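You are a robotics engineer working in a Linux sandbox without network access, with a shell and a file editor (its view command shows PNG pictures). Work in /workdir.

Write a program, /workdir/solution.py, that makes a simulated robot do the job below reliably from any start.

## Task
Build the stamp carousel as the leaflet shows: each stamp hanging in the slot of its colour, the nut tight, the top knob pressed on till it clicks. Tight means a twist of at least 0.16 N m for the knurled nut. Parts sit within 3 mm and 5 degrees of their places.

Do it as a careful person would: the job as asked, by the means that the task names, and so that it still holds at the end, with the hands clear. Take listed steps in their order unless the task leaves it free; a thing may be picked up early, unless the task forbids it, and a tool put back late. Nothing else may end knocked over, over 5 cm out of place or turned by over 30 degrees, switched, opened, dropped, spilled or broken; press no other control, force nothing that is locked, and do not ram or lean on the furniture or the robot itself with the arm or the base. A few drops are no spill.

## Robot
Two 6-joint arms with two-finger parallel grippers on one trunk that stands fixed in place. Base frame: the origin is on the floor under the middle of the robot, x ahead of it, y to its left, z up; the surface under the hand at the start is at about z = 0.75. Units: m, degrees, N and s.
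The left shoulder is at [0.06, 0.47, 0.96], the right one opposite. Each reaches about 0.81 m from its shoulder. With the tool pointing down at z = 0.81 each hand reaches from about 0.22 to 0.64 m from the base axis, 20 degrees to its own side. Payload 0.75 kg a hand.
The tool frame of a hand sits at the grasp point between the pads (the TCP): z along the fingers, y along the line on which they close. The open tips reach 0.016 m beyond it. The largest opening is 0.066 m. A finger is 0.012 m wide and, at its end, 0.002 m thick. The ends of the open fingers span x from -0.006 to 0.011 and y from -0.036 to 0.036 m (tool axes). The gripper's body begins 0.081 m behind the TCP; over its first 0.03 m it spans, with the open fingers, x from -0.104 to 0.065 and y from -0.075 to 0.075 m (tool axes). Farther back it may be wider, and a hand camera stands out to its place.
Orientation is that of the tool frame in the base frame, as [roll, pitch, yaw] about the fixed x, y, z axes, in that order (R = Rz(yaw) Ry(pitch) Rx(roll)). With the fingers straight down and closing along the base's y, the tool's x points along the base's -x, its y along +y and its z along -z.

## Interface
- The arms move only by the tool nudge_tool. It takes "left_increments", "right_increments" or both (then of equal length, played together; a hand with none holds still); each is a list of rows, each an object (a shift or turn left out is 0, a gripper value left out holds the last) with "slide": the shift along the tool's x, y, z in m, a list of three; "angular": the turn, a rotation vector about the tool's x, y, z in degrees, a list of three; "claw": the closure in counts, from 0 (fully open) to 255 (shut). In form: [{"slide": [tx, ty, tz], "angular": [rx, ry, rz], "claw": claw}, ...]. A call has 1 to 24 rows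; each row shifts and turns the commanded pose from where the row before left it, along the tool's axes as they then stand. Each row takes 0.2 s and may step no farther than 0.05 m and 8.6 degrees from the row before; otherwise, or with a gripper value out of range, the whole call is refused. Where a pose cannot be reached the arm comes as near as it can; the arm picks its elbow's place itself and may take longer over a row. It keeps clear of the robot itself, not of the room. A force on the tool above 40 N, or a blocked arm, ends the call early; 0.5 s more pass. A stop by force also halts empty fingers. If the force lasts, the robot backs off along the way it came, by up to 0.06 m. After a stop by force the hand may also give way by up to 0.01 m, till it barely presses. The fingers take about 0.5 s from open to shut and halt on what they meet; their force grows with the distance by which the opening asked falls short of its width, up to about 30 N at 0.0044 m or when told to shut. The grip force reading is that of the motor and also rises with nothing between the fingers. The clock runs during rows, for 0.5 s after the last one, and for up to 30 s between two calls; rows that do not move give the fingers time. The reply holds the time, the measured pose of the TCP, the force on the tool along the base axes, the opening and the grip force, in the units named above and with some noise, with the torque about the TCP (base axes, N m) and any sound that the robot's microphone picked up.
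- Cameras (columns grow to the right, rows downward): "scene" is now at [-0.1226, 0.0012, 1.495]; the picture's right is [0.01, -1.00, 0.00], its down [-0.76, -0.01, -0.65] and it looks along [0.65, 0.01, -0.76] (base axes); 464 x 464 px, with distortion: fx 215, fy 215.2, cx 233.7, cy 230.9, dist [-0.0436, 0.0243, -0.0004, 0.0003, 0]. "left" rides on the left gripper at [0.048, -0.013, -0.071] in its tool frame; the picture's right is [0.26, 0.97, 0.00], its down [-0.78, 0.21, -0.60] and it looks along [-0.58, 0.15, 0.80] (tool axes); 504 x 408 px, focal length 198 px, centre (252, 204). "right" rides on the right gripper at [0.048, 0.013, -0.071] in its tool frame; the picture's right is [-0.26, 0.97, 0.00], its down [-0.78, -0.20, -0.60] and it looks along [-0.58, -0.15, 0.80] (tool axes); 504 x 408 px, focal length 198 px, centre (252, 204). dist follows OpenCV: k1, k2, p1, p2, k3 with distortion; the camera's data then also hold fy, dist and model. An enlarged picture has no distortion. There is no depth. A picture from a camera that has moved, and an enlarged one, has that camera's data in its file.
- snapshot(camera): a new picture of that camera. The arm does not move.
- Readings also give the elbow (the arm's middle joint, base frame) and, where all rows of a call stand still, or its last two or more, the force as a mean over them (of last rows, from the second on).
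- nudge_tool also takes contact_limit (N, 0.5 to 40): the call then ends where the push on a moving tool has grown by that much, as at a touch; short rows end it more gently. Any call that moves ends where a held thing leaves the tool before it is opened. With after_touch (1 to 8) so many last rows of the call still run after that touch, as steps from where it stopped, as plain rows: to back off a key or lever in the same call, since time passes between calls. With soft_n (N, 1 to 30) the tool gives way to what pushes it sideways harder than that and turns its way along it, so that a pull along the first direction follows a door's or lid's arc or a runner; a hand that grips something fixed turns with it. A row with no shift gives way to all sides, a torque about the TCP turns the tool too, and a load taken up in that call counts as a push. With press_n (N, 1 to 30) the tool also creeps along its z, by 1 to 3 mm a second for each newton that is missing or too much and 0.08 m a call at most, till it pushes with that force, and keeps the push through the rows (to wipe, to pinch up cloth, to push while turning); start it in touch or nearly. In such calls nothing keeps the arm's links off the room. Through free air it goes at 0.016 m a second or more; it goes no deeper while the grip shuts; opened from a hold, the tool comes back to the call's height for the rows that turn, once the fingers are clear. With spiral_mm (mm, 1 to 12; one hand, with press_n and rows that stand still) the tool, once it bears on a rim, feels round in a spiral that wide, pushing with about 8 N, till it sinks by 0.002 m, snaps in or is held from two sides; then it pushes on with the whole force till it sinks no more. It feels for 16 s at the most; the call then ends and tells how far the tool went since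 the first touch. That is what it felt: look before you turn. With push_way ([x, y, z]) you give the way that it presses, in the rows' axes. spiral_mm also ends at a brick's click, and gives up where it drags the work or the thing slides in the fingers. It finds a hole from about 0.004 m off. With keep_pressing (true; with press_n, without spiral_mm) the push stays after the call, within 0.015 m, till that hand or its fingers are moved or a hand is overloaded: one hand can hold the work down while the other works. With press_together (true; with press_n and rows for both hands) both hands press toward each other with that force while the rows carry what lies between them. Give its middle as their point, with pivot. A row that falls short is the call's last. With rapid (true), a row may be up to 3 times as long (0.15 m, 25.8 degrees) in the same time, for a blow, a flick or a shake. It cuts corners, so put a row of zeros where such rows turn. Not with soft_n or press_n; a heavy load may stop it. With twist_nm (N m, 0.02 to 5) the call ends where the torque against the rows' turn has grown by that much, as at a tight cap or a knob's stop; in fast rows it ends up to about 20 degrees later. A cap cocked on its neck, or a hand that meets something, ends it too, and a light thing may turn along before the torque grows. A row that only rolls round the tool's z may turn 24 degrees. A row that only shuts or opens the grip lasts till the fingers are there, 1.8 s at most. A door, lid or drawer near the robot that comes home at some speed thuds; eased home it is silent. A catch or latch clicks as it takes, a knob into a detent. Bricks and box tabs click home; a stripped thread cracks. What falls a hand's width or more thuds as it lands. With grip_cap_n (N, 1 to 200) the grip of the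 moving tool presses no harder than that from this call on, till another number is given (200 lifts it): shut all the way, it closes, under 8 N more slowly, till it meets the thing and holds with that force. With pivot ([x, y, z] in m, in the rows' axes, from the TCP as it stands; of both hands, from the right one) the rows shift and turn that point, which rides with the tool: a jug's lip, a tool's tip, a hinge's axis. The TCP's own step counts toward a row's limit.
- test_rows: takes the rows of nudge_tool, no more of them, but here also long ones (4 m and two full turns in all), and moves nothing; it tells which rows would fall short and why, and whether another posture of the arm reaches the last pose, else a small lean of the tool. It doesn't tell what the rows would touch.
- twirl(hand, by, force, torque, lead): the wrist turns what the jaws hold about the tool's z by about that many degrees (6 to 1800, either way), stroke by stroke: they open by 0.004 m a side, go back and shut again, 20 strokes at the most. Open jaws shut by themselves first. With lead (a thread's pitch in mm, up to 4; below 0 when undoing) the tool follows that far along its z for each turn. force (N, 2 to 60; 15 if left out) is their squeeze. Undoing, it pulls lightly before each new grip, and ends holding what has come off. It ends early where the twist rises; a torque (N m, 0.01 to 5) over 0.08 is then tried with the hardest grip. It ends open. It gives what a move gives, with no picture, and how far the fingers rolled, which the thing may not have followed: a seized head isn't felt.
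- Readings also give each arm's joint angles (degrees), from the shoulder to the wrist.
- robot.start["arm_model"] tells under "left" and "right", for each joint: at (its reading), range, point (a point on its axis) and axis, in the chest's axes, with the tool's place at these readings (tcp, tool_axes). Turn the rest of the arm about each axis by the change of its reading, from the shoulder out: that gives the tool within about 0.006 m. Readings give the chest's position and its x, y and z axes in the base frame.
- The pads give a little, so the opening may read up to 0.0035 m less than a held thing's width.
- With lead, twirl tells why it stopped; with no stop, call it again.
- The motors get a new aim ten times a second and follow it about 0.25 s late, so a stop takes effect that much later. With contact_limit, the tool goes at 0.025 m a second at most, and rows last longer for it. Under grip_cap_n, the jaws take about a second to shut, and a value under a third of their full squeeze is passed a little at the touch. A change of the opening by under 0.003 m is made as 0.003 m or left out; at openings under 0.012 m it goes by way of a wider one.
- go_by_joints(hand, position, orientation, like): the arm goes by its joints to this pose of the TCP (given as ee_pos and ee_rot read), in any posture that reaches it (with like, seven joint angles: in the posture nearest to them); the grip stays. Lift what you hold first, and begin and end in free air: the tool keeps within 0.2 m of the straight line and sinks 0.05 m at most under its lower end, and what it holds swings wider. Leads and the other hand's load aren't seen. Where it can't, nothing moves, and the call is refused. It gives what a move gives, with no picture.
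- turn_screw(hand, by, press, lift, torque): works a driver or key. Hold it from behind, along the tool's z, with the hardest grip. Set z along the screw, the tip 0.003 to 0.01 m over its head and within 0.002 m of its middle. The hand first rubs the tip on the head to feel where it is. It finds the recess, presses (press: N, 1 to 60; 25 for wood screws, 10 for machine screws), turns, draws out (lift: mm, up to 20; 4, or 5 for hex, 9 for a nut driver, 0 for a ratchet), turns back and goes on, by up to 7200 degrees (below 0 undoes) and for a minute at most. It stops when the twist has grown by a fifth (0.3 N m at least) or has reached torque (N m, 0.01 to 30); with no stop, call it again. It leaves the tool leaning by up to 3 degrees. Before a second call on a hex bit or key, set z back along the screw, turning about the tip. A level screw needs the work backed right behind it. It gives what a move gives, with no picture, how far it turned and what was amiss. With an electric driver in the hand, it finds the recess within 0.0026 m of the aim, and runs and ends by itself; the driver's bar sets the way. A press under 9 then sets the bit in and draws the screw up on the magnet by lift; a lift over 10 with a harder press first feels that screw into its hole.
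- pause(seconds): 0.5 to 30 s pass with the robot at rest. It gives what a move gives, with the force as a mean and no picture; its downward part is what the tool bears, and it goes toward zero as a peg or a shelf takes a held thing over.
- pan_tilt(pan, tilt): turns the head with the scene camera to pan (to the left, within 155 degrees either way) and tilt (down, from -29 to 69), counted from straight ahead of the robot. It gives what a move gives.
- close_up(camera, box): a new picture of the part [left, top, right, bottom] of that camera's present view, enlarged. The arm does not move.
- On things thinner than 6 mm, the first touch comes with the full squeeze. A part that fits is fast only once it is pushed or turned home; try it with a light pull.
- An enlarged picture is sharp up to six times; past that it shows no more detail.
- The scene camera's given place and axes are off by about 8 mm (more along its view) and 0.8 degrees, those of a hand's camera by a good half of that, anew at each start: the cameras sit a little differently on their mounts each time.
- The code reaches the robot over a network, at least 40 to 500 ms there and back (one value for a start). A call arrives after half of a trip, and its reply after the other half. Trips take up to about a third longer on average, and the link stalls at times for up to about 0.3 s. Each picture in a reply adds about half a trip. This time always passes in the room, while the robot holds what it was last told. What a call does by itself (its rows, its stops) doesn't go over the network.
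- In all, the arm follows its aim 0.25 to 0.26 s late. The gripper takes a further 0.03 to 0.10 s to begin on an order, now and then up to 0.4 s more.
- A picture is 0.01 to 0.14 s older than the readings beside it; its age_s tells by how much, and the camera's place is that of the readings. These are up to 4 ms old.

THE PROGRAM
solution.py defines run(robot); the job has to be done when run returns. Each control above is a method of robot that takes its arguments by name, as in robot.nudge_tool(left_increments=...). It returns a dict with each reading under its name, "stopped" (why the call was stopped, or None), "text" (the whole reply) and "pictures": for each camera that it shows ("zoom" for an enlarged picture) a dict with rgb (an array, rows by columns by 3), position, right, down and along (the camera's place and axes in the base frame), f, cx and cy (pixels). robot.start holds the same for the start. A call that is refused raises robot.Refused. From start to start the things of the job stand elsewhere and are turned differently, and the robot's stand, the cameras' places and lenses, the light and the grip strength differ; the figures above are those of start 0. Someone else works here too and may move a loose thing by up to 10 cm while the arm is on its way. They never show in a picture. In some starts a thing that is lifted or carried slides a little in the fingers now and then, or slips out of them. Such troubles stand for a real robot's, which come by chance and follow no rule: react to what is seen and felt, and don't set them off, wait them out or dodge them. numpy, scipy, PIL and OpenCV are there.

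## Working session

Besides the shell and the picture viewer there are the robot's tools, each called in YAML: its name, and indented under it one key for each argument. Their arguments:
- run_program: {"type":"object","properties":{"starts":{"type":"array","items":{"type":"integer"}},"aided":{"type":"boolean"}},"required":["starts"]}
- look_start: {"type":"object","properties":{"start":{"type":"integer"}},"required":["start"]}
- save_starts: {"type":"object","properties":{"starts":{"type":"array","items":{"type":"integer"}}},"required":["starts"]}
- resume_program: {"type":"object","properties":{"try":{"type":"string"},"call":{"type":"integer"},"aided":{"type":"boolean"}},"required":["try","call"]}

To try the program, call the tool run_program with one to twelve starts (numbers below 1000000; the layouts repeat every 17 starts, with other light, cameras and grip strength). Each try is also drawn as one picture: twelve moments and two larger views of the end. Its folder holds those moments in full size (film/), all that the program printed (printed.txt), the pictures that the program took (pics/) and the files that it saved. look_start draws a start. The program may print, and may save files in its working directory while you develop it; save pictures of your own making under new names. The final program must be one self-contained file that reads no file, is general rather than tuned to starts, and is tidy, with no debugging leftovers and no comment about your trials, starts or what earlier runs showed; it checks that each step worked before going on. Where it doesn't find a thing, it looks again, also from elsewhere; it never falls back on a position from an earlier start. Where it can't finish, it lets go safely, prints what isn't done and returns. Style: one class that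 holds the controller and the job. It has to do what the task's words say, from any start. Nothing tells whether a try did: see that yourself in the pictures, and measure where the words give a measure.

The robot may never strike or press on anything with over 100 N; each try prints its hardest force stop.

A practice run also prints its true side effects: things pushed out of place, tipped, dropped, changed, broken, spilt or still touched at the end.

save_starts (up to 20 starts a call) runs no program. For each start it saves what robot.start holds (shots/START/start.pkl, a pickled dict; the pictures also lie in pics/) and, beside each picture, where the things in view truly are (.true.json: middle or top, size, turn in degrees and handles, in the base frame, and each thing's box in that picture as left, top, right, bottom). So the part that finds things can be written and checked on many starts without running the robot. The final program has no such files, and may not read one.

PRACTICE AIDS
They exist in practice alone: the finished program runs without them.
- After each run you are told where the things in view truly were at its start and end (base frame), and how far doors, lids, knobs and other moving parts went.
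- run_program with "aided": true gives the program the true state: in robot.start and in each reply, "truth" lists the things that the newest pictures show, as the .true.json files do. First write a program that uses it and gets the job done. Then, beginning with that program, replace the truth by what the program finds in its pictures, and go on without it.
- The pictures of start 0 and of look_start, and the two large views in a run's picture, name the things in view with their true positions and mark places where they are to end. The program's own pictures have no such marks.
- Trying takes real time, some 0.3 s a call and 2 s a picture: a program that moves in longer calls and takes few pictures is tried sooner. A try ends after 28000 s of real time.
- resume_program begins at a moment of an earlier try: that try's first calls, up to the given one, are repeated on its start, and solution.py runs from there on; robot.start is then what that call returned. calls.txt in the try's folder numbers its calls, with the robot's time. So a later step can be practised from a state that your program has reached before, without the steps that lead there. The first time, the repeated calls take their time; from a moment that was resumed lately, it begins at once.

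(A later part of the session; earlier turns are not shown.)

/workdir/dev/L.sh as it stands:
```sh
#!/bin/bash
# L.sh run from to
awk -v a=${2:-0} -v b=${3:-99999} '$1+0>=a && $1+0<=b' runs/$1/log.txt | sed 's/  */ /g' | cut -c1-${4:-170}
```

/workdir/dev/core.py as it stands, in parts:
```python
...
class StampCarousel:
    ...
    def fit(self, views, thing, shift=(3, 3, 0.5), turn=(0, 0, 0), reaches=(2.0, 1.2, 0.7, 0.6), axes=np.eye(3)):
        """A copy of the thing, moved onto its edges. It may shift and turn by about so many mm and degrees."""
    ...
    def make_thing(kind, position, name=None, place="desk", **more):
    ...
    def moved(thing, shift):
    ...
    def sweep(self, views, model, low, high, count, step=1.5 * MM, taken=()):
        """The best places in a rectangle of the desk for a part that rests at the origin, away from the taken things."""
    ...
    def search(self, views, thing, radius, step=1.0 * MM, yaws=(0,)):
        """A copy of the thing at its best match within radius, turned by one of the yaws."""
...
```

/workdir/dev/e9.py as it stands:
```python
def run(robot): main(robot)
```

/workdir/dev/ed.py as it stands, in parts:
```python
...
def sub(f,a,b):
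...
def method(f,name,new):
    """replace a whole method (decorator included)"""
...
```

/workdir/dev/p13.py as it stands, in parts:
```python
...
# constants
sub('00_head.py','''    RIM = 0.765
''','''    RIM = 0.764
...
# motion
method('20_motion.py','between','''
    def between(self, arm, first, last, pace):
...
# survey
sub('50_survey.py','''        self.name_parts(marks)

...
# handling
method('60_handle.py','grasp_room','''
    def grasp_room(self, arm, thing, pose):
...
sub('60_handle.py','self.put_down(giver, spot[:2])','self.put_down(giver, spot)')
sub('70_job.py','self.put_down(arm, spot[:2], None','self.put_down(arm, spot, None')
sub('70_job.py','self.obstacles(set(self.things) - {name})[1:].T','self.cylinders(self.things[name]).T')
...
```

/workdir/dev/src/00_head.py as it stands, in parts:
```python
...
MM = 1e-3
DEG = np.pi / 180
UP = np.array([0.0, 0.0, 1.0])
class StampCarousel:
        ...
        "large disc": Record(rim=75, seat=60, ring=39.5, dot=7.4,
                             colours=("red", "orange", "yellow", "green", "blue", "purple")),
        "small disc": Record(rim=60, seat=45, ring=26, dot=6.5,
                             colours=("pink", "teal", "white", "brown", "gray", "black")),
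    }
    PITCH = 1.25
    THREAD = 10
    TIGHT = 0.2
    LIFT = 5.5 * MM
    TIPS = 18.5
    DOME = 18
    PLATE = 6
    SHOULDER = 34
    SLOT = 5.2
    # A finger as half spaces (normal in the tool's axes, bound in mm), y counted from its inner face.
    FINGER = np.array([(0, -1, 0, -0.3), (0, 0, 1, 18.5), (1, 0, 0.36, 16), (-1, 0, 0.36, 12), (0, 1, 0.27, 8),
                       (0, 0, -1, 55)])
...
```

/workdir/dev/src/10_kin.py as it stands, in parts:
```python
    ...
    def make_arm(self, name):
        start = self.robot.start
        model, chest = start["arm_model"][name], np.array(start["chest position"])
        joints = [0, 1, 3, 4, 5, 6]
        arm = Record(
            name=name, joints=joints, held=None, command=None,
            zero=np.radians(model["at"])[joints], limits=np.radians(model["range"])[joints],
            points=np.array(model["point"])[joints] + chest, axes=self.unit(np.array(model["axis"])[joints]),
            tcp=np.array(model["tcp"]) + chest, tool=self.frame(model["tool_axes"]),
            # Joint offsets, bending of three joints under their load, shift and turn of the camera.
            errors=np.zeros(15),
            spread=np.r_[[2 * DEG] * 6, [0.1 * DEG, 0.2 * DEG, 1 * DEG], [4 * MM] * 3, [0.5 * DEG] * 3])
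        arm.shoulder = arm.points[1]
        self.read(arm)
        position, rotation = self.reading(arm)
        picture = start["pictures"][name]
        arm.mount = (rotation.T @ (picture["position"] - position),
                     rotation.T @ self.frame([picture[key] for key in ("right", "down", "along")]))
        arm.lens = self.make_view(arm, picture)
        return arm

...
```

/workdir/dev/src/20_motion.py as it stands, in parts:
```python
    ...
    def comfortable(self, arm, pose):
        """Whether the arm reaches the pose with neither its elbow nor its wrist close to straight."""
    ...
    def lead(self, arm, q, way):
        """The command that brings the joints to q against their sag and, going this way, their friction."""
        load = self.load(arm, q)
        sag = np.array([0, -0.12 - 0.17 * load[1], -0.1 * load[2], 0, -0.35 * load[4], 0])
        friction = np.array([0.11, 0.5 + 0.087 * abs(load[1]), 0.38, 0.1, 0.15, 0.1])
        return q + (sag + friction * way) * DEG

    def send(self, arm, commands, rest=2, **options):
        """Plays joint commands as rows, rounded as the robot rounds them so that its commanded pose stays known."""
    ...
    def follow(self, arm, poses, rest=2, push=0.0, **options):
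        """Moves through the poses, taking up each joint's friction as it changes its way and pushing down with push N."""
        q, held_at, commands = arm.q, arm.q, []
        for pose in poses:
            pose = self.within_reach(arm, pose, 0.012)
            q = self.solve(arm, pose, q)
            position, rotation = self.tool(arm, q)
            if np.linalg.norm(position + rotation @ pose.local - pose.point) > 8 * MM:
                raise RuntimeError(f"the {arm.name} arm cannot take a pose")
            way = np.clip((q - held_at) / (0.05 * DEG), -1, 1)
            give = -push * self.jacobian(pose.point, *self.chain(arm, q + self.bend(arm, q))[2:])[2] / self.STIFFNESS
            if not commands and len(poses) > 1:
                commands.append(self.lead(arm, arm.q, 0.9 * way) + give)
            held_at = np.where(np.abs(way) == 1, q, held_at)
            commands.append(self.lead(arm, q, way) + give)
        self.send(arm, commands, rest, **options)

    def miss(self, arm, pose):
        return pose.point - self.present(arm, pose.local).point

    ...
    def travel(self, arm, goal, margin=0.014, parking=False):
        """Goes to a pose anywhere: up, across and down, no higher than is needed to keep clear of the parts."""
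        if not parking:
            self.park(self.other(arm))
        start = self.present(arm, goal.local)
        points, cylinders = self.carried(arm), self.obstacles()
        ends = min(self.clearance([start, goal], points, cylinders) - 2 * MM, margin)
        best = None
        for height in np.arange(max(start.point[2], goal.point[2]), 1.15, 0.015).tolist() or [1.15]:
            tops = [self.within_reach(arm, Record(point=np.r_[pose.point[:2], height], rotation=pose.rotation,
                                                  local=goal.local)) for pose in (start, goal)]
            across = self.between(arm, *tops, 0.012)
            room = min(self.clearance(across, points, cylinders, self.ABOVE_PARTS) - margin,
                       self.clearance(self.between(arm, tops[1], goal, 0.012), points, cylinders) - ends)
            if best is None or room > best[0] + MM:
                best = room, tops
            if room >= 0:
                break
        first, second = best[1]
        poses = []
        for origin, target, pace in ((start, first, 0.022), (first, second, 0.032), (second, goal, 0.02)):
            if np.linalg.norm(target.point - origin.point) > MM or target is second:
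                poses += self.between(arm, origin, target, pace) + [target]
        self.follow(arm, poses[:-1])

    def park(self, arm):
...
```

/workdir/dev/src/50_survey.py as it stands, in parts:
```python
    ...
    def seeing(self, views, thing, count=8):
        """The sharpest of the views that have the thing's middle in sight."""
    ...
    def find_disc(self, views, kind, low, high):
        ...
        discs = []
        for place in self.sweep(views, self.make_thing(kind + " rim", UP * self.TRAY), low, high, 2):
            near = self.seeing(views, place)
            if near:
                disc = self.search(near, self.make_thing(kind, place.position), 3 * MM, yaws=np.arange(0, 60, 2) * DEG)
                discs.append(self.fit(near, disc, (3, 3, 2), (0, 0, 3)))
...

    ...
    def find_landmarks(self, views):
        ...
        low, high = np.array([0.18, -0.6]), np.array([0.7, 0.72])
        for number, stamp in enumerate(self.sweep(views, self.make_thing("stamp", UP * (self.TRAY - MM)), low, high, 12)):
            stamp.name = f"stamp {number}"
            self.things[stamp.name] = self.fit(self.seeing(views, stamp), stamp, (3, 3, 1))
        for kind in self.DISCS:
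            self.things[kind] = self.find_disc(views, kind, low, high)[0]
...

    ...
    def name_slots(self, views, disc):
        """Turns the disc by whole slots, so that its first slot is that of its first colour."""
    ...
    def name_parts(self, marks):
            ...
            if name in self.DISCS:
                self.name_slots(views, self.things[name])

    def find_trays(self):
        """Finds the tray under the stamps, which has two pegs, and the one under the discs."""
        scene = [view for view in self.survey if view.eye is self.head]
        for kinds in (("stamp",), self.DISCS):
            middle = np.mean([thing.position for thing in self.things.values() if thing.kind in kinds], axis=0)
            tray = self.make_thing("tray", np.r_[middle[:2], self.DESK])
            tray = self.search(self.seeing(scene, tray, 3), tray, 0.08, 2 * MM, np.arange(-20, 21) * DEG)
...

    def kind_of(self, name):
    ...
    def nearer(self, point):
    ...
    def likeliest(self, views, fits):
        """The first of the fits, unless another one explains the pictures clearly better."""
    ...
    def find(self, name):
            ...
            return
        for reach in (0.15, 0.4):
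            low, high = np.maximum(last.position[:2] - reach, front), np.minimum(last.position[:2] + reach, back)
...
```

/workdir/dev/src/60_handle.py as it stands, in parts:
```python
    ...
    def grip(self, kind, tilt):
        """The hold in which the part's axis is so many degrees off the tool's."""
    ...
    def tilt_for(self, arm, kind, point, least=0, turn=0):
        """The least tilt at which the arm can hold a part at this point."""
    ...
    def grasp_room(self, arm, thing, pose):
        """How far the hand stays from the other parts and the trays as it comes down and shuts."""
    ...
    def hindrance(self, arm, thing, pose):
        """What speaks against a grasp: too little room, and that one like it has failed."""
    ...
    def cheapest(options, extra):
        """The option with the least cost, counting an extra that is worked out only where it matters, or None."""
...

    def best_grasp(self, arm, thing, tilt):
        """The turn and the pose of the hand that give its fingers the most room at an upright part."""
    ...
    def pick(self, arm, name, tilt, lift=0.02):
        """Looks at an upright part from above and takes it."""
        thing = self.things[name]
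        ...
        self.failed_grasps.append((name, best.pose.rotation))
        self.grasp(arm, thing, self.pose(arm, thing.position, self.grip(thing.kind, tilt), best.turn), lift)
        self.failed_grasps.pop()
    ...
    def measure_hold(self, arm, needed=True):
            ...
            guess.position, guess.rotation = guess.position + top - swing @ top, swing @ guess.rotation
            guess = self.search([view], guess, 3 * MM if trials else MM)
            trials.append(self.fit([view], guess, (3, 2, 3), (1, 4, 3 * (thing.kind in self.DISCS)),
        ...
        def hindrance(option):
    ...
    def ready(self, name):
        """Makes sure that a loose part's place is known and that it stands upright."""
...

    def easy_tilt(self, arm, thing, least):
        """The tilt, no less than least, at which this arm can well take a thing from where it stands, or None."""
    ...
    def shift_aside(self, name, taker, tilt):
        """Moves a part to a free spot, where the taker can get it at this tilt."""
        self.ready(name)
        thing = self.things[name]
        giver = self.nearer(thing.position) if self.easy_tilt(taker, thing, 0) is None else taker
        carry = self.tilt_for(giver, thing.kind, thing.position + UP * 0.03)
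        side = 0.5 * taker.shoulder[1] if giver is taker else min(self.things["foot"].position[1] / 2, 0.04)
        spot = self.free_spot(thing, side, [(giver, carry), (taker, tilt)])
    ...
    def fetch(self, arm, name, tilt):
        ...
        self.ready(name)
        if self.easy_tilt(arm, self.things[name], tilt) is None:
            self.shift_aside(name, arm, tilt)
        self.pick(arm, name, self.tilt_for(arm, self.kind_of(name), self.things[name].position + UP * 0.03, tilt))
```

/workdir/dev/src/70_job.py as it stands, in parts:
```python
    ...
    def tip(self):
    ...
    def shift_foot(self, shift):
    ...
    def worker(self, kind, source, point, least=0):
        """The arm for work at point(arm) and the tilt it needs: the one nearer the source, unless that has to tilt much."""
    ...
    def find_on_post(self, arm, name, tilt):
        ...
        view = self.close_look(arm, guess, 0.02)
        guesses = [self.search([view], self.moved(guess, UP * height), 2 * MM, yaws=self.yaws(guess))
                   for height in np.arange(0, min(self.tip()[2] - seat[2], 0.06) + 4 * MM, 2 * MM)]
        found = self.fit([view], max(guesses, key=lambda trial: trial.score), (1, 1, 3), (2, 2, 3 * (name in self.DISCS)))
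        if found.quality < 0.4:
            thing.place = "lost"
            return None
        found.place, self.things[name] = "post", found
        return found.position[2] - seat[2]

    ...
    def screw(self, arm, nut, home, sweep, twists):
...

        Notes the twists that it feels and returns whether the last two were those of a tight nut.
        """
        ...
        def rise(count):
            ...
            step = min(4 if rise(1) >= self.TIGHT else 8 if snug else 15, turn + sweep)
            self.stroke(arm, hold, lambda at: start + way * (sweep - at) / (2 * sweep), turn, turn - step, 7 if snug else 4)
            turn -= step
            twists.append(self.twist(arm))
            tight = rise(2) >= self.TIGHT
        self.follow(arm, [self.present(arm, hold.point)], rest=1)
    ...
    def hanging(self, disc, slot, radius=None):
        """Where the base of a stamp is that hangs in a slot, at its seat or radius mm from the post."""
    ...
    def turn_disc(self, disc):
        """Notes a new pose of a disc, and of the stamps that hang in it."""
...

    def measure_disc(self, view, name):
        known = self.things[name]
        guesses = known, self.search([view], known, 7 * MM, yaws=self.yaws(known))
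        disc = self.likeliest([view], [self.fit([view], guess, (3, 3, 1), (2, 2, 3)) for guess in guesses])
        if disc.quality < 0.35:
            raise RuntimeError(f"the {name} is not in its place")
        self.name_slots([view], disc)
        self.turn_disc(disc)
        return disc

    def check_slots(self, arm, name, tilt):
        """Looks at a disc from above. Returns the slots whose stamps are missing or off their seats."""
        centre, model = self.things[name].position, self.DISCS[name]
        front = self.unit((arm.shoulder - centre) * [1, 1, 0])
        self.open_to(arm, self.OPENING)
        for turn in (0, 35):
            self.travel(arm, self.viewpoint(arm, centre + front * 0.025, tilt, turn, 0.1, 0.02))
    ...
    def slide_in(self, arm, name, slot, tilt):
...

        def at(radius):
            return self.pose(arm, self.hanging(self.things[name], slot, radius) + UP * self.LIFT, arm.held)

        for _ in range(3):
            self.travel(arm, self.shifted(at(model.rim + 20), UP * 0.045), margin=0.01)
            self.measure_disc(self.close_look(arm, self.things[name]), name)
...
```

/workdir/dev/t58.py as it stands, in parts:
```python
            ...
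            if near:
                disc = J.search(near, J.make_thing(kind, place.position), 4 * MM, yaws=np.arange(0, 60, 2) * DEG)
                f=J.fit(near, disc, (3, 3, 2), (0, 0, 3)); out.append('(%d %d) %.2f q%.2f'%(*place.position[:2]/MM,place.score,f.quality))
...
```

```bash
cd /workdir; for r in runs/037_start121 runs/037_start124 runs/037_start127; do echo $r; grep twist $r/log.txt | awk '{printf "%s ",$3}' | tail -c 330; echo; done; dev/L.sh 037_start123 165 200 160 | grep -v colour; dev/L.sh 037_start120 130 165 160 | grep -v colour
```

```text
runs/037_start121
 0.02 0.12 0.05 0.11 0.08 0.05 -0.05 0.02 0.13 0.09 0.10 0.07 0.07 0.12 0.01 0.13 0.06 0.04 -0.00 0.11 0.04 0.13 0.02 0.04 0.02 0.14 0.05 0.09 0.11 0.07 -0.00 0.11 0.10 0.04 0.13 0.06 0.03 0.07 0.06 0.03 0.04 0.01 -0.01 0.05 0.02 0.04 0.06 0.05 0.04 0.04 0.01 0.06 0.03 0.03 0.04 0.07 0.03 0.12 0.08 0.04 0.02 0.07 0.22 0.33 0.37 
runs/037_start124
 -0.00 0.04 0.04 0.09 0.04 0.01 0.09 -0.03 0.06 0.12 -0.04 0.00 0.05 0.02 -0.07 0.08 0.07 0.03 0.04 0.08 0.01 0.03 0.03 0.01 0.04 0.06 -0.00 0.01 0.03 0.04 0.03 0.05 -0.04 0.04 0.08 0.04 0.09 0.01 -0.04 0.07 0.04 0.02 -0.00 0.06 -0.04 0.08 0.01 0.05 0.01 0.09 -0.09 -0.08 0.00 0.05 0.03 -0.02 -0.02 -0.02 0.02 0.07 0.12 0.25 0.25 
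runs/037_start127
.10 0.11 0.03 0.06 0.10 0.06 0.06 0.06 0.04 0.07 0.07 0.11 0.07 0.07 0.09 -0.01 0.09 0.09 0.08 0.06 0.07 0.10 0.09 0.02 0.04 0.07 0.06 0.06 0.06 0.03 0.08 0.10 0.07 0.09 0.06 0.06 0.07 0.09 0.01 0.07 0.06 0.09 0.09 0.09 0.08 0.08 0.07 0.07 0.11 0.01 0.05 0.06 0.05 0.08 0.06 0.03 0.08 0.04 0.00 0.06 0.10 0.07 0.12 0.11 0.35 0.38 
166 confirm large disc q0.92 [-0.1 -0.4 -0.4] [-0. -0.] yaw -0.0
166 grasp left large disc room 42.3 z [ 10.5 0.2 -99.5] axis [ -0. -0. 100.]
167 settle [-0.1 0.1 0.3] -> [-0.1 0.1 0.3] 0
168 move [499.1 478.9 754.6] [ 0.8 -0.1 -0.2] F [ 3.7 -0.6 5. ]
168 settle [ 0.8 -0.1 -0.2] -> [ 0.8 -0.1 -0.2] 0
170 move [499.1 479.1 774.6] [ 0.3 -0.6 1.6] F [-1.3 -0.3 -8.8]
171 hold left large disc q0.39 w28.4 [ 3.2 -0.4 27.8] d [-0.2 -0.4 0.7] [-0.3 -0.5 0. ]
171 >enter left [494.6 117.2 929.5] 0.007
173 >foot_stays
174 <foot_stays True
175 TROUBLE the large disc does not sit right in the hand | thread:1691 bring:1675 enter:1642 measure_hold:2052 measure_hold:1444
175 >recover
175 >empty left
175 >free_spot large disc 0.32899999999999996
177 <free_spot [494.6 463. 755. ]
177 >put_down left [494.6 463. 755. ] None
179 hold left large disc q0.39 w28.4 [ 3.3 -0.5 27.8] d [ 0. -0.1 -0. ] [ 0.1 0. -0. ]
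180 move [494.6 463. 753.5] [ 0.2 0.1 -0.8] F [1.2 0.1 5.8]
183 move [494.3 462.5 785.6] [0.4 0.4 0.9] F [-1.9 0. -8.6]
184 >foot_stays
185 <foot_stays True
190 tip left 6 [494.7 117.2 929.5] [ 0.1 -0. 1.7]
190 PICK left large disc 6 [494.3 462.8 755. ]
193 confirm large disc q0.92 [ 0. 0.1 -0.7] [-0. -0.] yaw -5.7
193 grasp left large disc room 42.0 z [ 10.5 -0.2 -99.5] axis [ -0. -0. 100.]
194 settle [ 0.1 0.2 -1.1] -> [ 0.1 0.2 -1.1] 0
195 move [494.4 462.9 754.3] [ 0.5 -0.1 -0.1] F [ 2.4 -1.9 5. ]
195 settle [ 0.5 -0.1 -0.1] -> [ 0.5 -0.1 -0.1] 0
197 move [494.4 463. 774.3] [0.8 0.2 1.5] F [-0.8 -0.8 -8.8]
198 hold left large disc q0.85 w28.4 [ 3.5 -0.5 27.3] d [-0.2 -0.5 0.4] [-0.2 -0.3 0. ]
198 >enter left [494.7 117.2 929.5] 0.007
200 >foot_stays
131 confirm short sleeve q0.95 [ 1.6 -1.4 0.3] [-0. -0.] yaw 0.0
131 grasp left short sleeve room 31.5 z [ 10. -18.2 -97.8] axis [ -0. -0. 100.]
132 settle [-0.1 -1.1 1.2] -> [-0.1 -1.1 1.2] 0
133 move [328.2 -18.3 750.3] [-0.9 -0.9 0.8] F [ 3.4 -4.3 4. ]
136 settle [-0.9 -0.9 0.8] -> [ 0.5 -0.7 0.6] 3
138 TEXT nudge_tool ['stopped in row 8 (left hand): the held thing left the tool; the commanded pose is now the measured one']
139 TROUBLE the left arm stopped: stopped in row 8 (left hand): the held thing left the tool; the commanded pose is now the measured one | thread:1691 bring:167
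139 >recover
139 >empty left
142 move [328.8 -18.8 810.2] [-0.9 -0.7 0.5] F [-0.2 2.1 -8.1]
144 >foot_stays
145 <foot_stays True
145 >find short sleeve
156 inspect short sleeve [325.5 -16.3 766.7] q0.95 m0.89 [325.4 -16.3 767.1] 749.0 axis [ -0. 0. 100.]
156 inspect short sleeve [329.3 -18.2 788.1] q0.95 m0.89 [325.4 -16.3 767.1] 749.0 axis [ -0. 0. 100.]
163 tip left 12 [471.4 58.9 928.3] [ 0.4 -0.4 0.4]
163 PICK left short sleeve 12 [325.4 -16.3 749.1]
```

```bash
cd /workdir/dev; cat > p14.py <<'E'
from ed import *
sub('00_head.py','LIFT = 5.5 * MM','LIFT = 6.2 * MM')
# droop
sub('10_kin.py','name=name, joints=joints, held=None, command=None,','name=name, joints=joints, held=None, command=None, droop=np.zeros(6), trips=0,')
sub('20_motion.py','return q + (sag + friction * way) * DEG','return q + (sag + friction * way) * DEG + arm.droop')
sub('20_motion.py','''        self.send(arm, commands, rest, **options)

''','''        self.send(arm, commands, rest, **options)
        return q

''')
sub('20_motion.py','''        self.follow(arm, poses[:-1])
''','''        aim = self.follow(arm, poses[:-1])
        if not parking:
            arm.trips += 1
            arm.droop += np.clip(aim - arm.q, -0.7 * DEG, 0.7 * DEG) / min(arm.trips + 2, 25)
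''')
sub('20_motion.py','''no higher than is needed to keep clear of the parts."""''','''no higher than is needed to keep clear of the parts.

        How far the joints end from their aims teaches how much this arm droops.
        """''')
# survey
sub('50_survey.py','''UP * self.TRAY), low, high, 2):''','''UP * self.TRAY), low, high, 10, 2.5 * MM):''')
sub('50_survey.py','''place.position), 3 * MM, yaws=np.arange(0, 60, 2) * DEG)''','''place.position), 4 * MM, yaws=np.arange(0, 60, 2) * DEG)''')
sub('50_survey.py','''        for number, stamp in enumerate(self.sweep(views, self.make_thing("stamp", UP * (self.TRAY - MM)), low, high, 12)):
            stamp.name = f"stamp {number}"
            self.things[stamp.name] = self.fit(self.seeing(views, stamp), stamp, (3, 3, 1))
''','''        places = self.sweep(views, self.make_thing("stamp", UP * (self.TRAY - MM)), low, high, 18)
        stamps = [self.fit(self.seeing(views, place), place, (3, 3, 1)) for place in places]
        for number, stamp in enumerate(sorted(stamps, key=lambda stamp: -stamp.quality - stamp.score / 2)[:12]):
            stamp.name = f"stamp {number}"
            self.things[stamp.name] = stamp
''')
sub('50_survey.py','''                self.name_slots(views, self.things[name])

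''','''                self.name_slots(views, self.things[name])
        for name in (*colours, *self.DISCS):
            if self.fit(self.seeing(self.survey, self.things[name]), self.things[name]).quality < 0.45:
                self.things[name].place = "lost"

''')
sub('50_survey.py','for reach in (0.15, 0.4):','for reach in (0.15, 0.35, 1.4):')
sub('50_survey.py','''            middle = np.mean([thing.position for thing in self.things.values() if thing.kind in kinds], axis=0)
''','''            middle = np.median([thing.position for thing in self.things.values() if thing.kind in kinds], axis=0)
''')
# handling
method('60_handle.py','best_grasp','''
    def best_grasp(self, arm, thing, least):
        """The turn, the tilt of no less than least, and the pose that give the fingers most room at an upright part."""
        options = []
        for turn in range(-90, 91, 15):
            tilt = self.tilt_for(arm, thing.kind, thing.position + UP * 0.03, least, turn)
            options.append(Record(turn=turn, tilt=tilt, cost=abs(turn) / 90 + tilt / 12,
                                  pose=self.pose(arm, thing.position, self.grip(thing.kind, tilt), turn)))
        return self.cheapest(options, lambda option: np.inf if option.turn and not self.comfortable(arm, option.pose)
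                             else self.hindrance(arm, thing, option.pose))
''')
sub('60_handle.py','self.grip(thing.kind, tilt), best.turn), lift)','self.grip(thing.kind, best.tilt), best.turn), lift)')
sub('60_handle.py','"""Looks at an upright part from above and takes it."""','"""Looks at an upright part from above and takes it, at no less than this tilt."""')
sub('60_handle.py','guess = self.search([view], guess, 3 * MM if trials else MM)','guess = self.search([view], guess, 3 * MM if trials else MM, yaws=self.yaws(thing, 14))')
method('50_survey.py','yaws','''
    def yaws(self, thing, span=30):
        """The turns about the vertical that a search for this thing has to try."""
        return np.arange(-span, span, 2) * DEG if thing.kind in self.DISCS else (0,)
''')
method('60_handle.py','easy_tilt','''
    def is_easy(self, arm, thing, least):
        """Whether this arm can well take a thing from where it stands, at a tilt of no less than least."""
        best = self.best_grasp(arm, thing, least)
        return best.tilt <= max(least, self.EASY_TILT) and self.grasp_room(arm, thing, best.pose) > 2 * MM
''')
sub('60_handle.py','''        giver = self.nearer(thing.position) if self.easy_tilt(taker, thing, 0) is None else taker
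        carry = self.tilt_for(giver, thing.kind, thing.position + UP * 0.03)
''','''        giver = taker if self.is_easy(taker, thing, 0) else self.nearer(thing.position)
        carry = self.best_grasp(giver, thing, 0).tilt
''')
sub('60_handle.py','''        if self.easy_tilt(arm, self.things[name], tilt) is None:
            self.shift_aside(name, arm, tilt)
        self.pick(arm, name, self.tilt_for(arm, self.kind_of(name), self.things[name].position + UP * 0.03, tilt))
''','''        if not self.is_easy(arm, self.things[name], tilt):
            self.shift_aside(name, arm, tilt)
        self.pick(arm, name, tilt)
''')
# job
sub('70_job.py','''        guesses = [self.search([view], self.moved(guess, UP * height), 2 * MM, yaws=self.yaws(guess))
                   for height in np.arange(0, min(self.tip()[2] - seat[2], 0.06) + 4 * MM, 2 * MM)]
        found = self.fit([view], max(guesses, key=lambda trial: trial.score), (1, 1, 3), (2, 2, 3 * (name in self.DISCS)))
        if found.quality < 0.4:
            thing.place = "lost"
            return None
        found.place, self.things[name] = "post", found
''','''        heights, fits = np.arange(0, min(self.tip()[2] - seat[2], 0.06) + 4 * MM, 2 * MM), []
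        for radius in (2 * MM, 10 * MM):
            best = max((self.search([view], self.moved(guess, UP * height), radius, yaws=self.yaws(guess))
                        for height in heights), key=lambda trial: trial.score)
            fits.append(self.fit([view], best, (1, 1, 3), (2, 2, 3 * (name in self.DISCS))))
            if fits[0].quality > 0.6:
                break
        found = self.likeliest([view], fits)
        if found.quality < 0.4:
            thing.place = "lost"
            return None
        self.shift_foot(found.position - seat)
        found.place, self.things[name] = "post", found
''')
sub('70_job.py','''        self.ready(name)
        arm, tilt = self.worker(name,''','''        self.ready(name)
        if np.hypot(*(self.things[name].position - self.tip())[:2]) < 0.015:
            self.shift_foot(self.things[name].position - self.tip())
            raise RuntimeError(f"the {name} is on the post already")
        arm, tilt = self.worker(name,''')
method('70_job.py','measure_disc','''
    def measure_disc(self, view, name):
        """Finds a disc on the post in a picture, and notes how it has turned and where the foot is."""
        known = self.things[name]
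        for radius in (7 * MM, 0.025):
            guesses = known, self.search([view], known, radius, yaws=self.yaws(known))
            disc = self.likeliest([view], [self.fit([view], guess, (3, 3, 1), (2, 2, 3)) for guess in guesses])
            if disc.quality > 0.5:
                break
        if disc.quality < 0.35:
            raise RuntimeError(f"the {name} is not in its place")
        self.name_slots([view], disc)
        self.shift_foot(disc.position - known.position)
        self.turn_disc(disc)
        return disc
''')
sub('70_job.py','''        def at(radius):
            return self.pose(arm, self.hanging(self.things[name], slot, radius) + UP * self.LIFT, arm.held)

        for _ in range(3):
''','''        def at(radius):
            return self.pose(arm, self.hanging(self.things[name], slot, radius) + UP * lift, arm.held)

        for lift in self.LIFT + np.array([0, 2.5, -2.5]) * MM:
''')
sub('70_job.py','7 if snug else 4)','10 if snug else 4)')
sub('70_job.py','tight = rise(2) >= self.TIGHT','tight = rise(3) >= self.TIGHT')
sub('70_job.py','whether the last two were','whether the last three were')
E
python3 p14.py; cd ..; python3 dev/build.py dev/e9.py; ls runs/033_start3/state*| head -3;  ls runs/037_start123/state* | head -3
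```

```text
2148 lines
runs/033_start3/state_0104.pkl
runs/033_start3/state_0160.pkl
runs/033_start3/state_0189.pkl
runs/037_start123/state_0110.pkl
runs/037_start123/state_0158.pkl
runs/037_start123/state_0218.pkl
```

```bash
cd /workdir; ls; ls dev/src; wc -l dev/src/*; ls runs | tail -5; cat dev/e9.py; cat dev/e11.py; cat dev/build.py
```

```text
dev
pics
runs
shots
solution.py
start0
00_head.py
10_kin.py
20_motion.py
30_vision.py
40_calib.py
50_survey.py
60_handle.py
70_job.py
   121 dev/src/00_head.py
    98 dev/src/10_kin.py
   291 dev/src/20_motion.py
   375 dev/src/30_vision.py
    92 dev/src/40_calib.py
   331 dev/src/50_survey.py
   282 dev/src/60_handle.py
   435 dev/src/70_job.py
  2025 total
037_start121
037_start123
037_start124
037_start126
037_start127
def run(robot): main(robot)
def drops(J,names,seed):
    rng=np.random.default_rng(seed)
    def drop(name):
        J.ready(name); t=J.things[name]; arm=J.nearer(t.position); tilt=J.tilt_for(arm,t.kind,t.position+UP*.03)
        spot=J.free_spot(t,rng.uniform(-.25,.15),[(arm,20)])
        J.pick(arm,name,tilt)
        pose=J.pose(arm,spot+UP*.03,J.tilted(arm.held,tilt+38),rng.uniform(-50,50)); J.travel(arm,J.within_reach(arm,pose))
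        log('DROP',name,spot/MM); J.open_to(arm,J.OPENING); J.call('pause',seconds=1)
    def stand(name):
        J.ready(name); f=J.inspect(J.things[name]); log('STANDS',name,f is not None and J.is_upright(f))
        if f is None or not J.is_upright(f): J.lose(J.things[name])
    for name in names:
        try:
            J.done=1; J.attempt(drop,name,2); J.recover(); J.attempt(stand,name,4)
        except J.troubles: log('FAILED',name)
def run(robot):
    J=begin(robot)
    try:
        J.attempt(J.prepare,'parts',2); J.done=1; d=np.hypot(*(J.things['foot'].position-J.left.shoulder)[:2]); log('cwd',_os.getcwd(),d)
        if d<.53: drops(J,['red','long sleeve','black','short sleeve','white','knob'],int(d*1e4))
        else: J.work()
    except Exception: log('CRASH',_tb.format_exc()); print('CRASH',_tb.format_exc()[-300:])
    J.save('end'); _overlay(J,J.look(J.head,J.tip()-UP*.08,.11),[],'end')
import glob,sys
def source(): return ''.join(open(f).read() for f in sorted(glob.glob('/workdir/dev/src/[0-9]*.py')))
def load():
    open('/workdir/dev/core.py','w').write(source()); sys.path.insert(0,'/workdir/dev'); import core; return core
if __name__=='__main__':
    s=source()
    if len(sys.argv)>1: s+='\n'+open('/workdir/dev/harness.py').read()+'\n'+open(sys.argv[1]).read()
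    compile(s,'solution.py','exec'); open('/workdir/solution.py','w').write(s); print(len(s.splitlines()),'lines')
```

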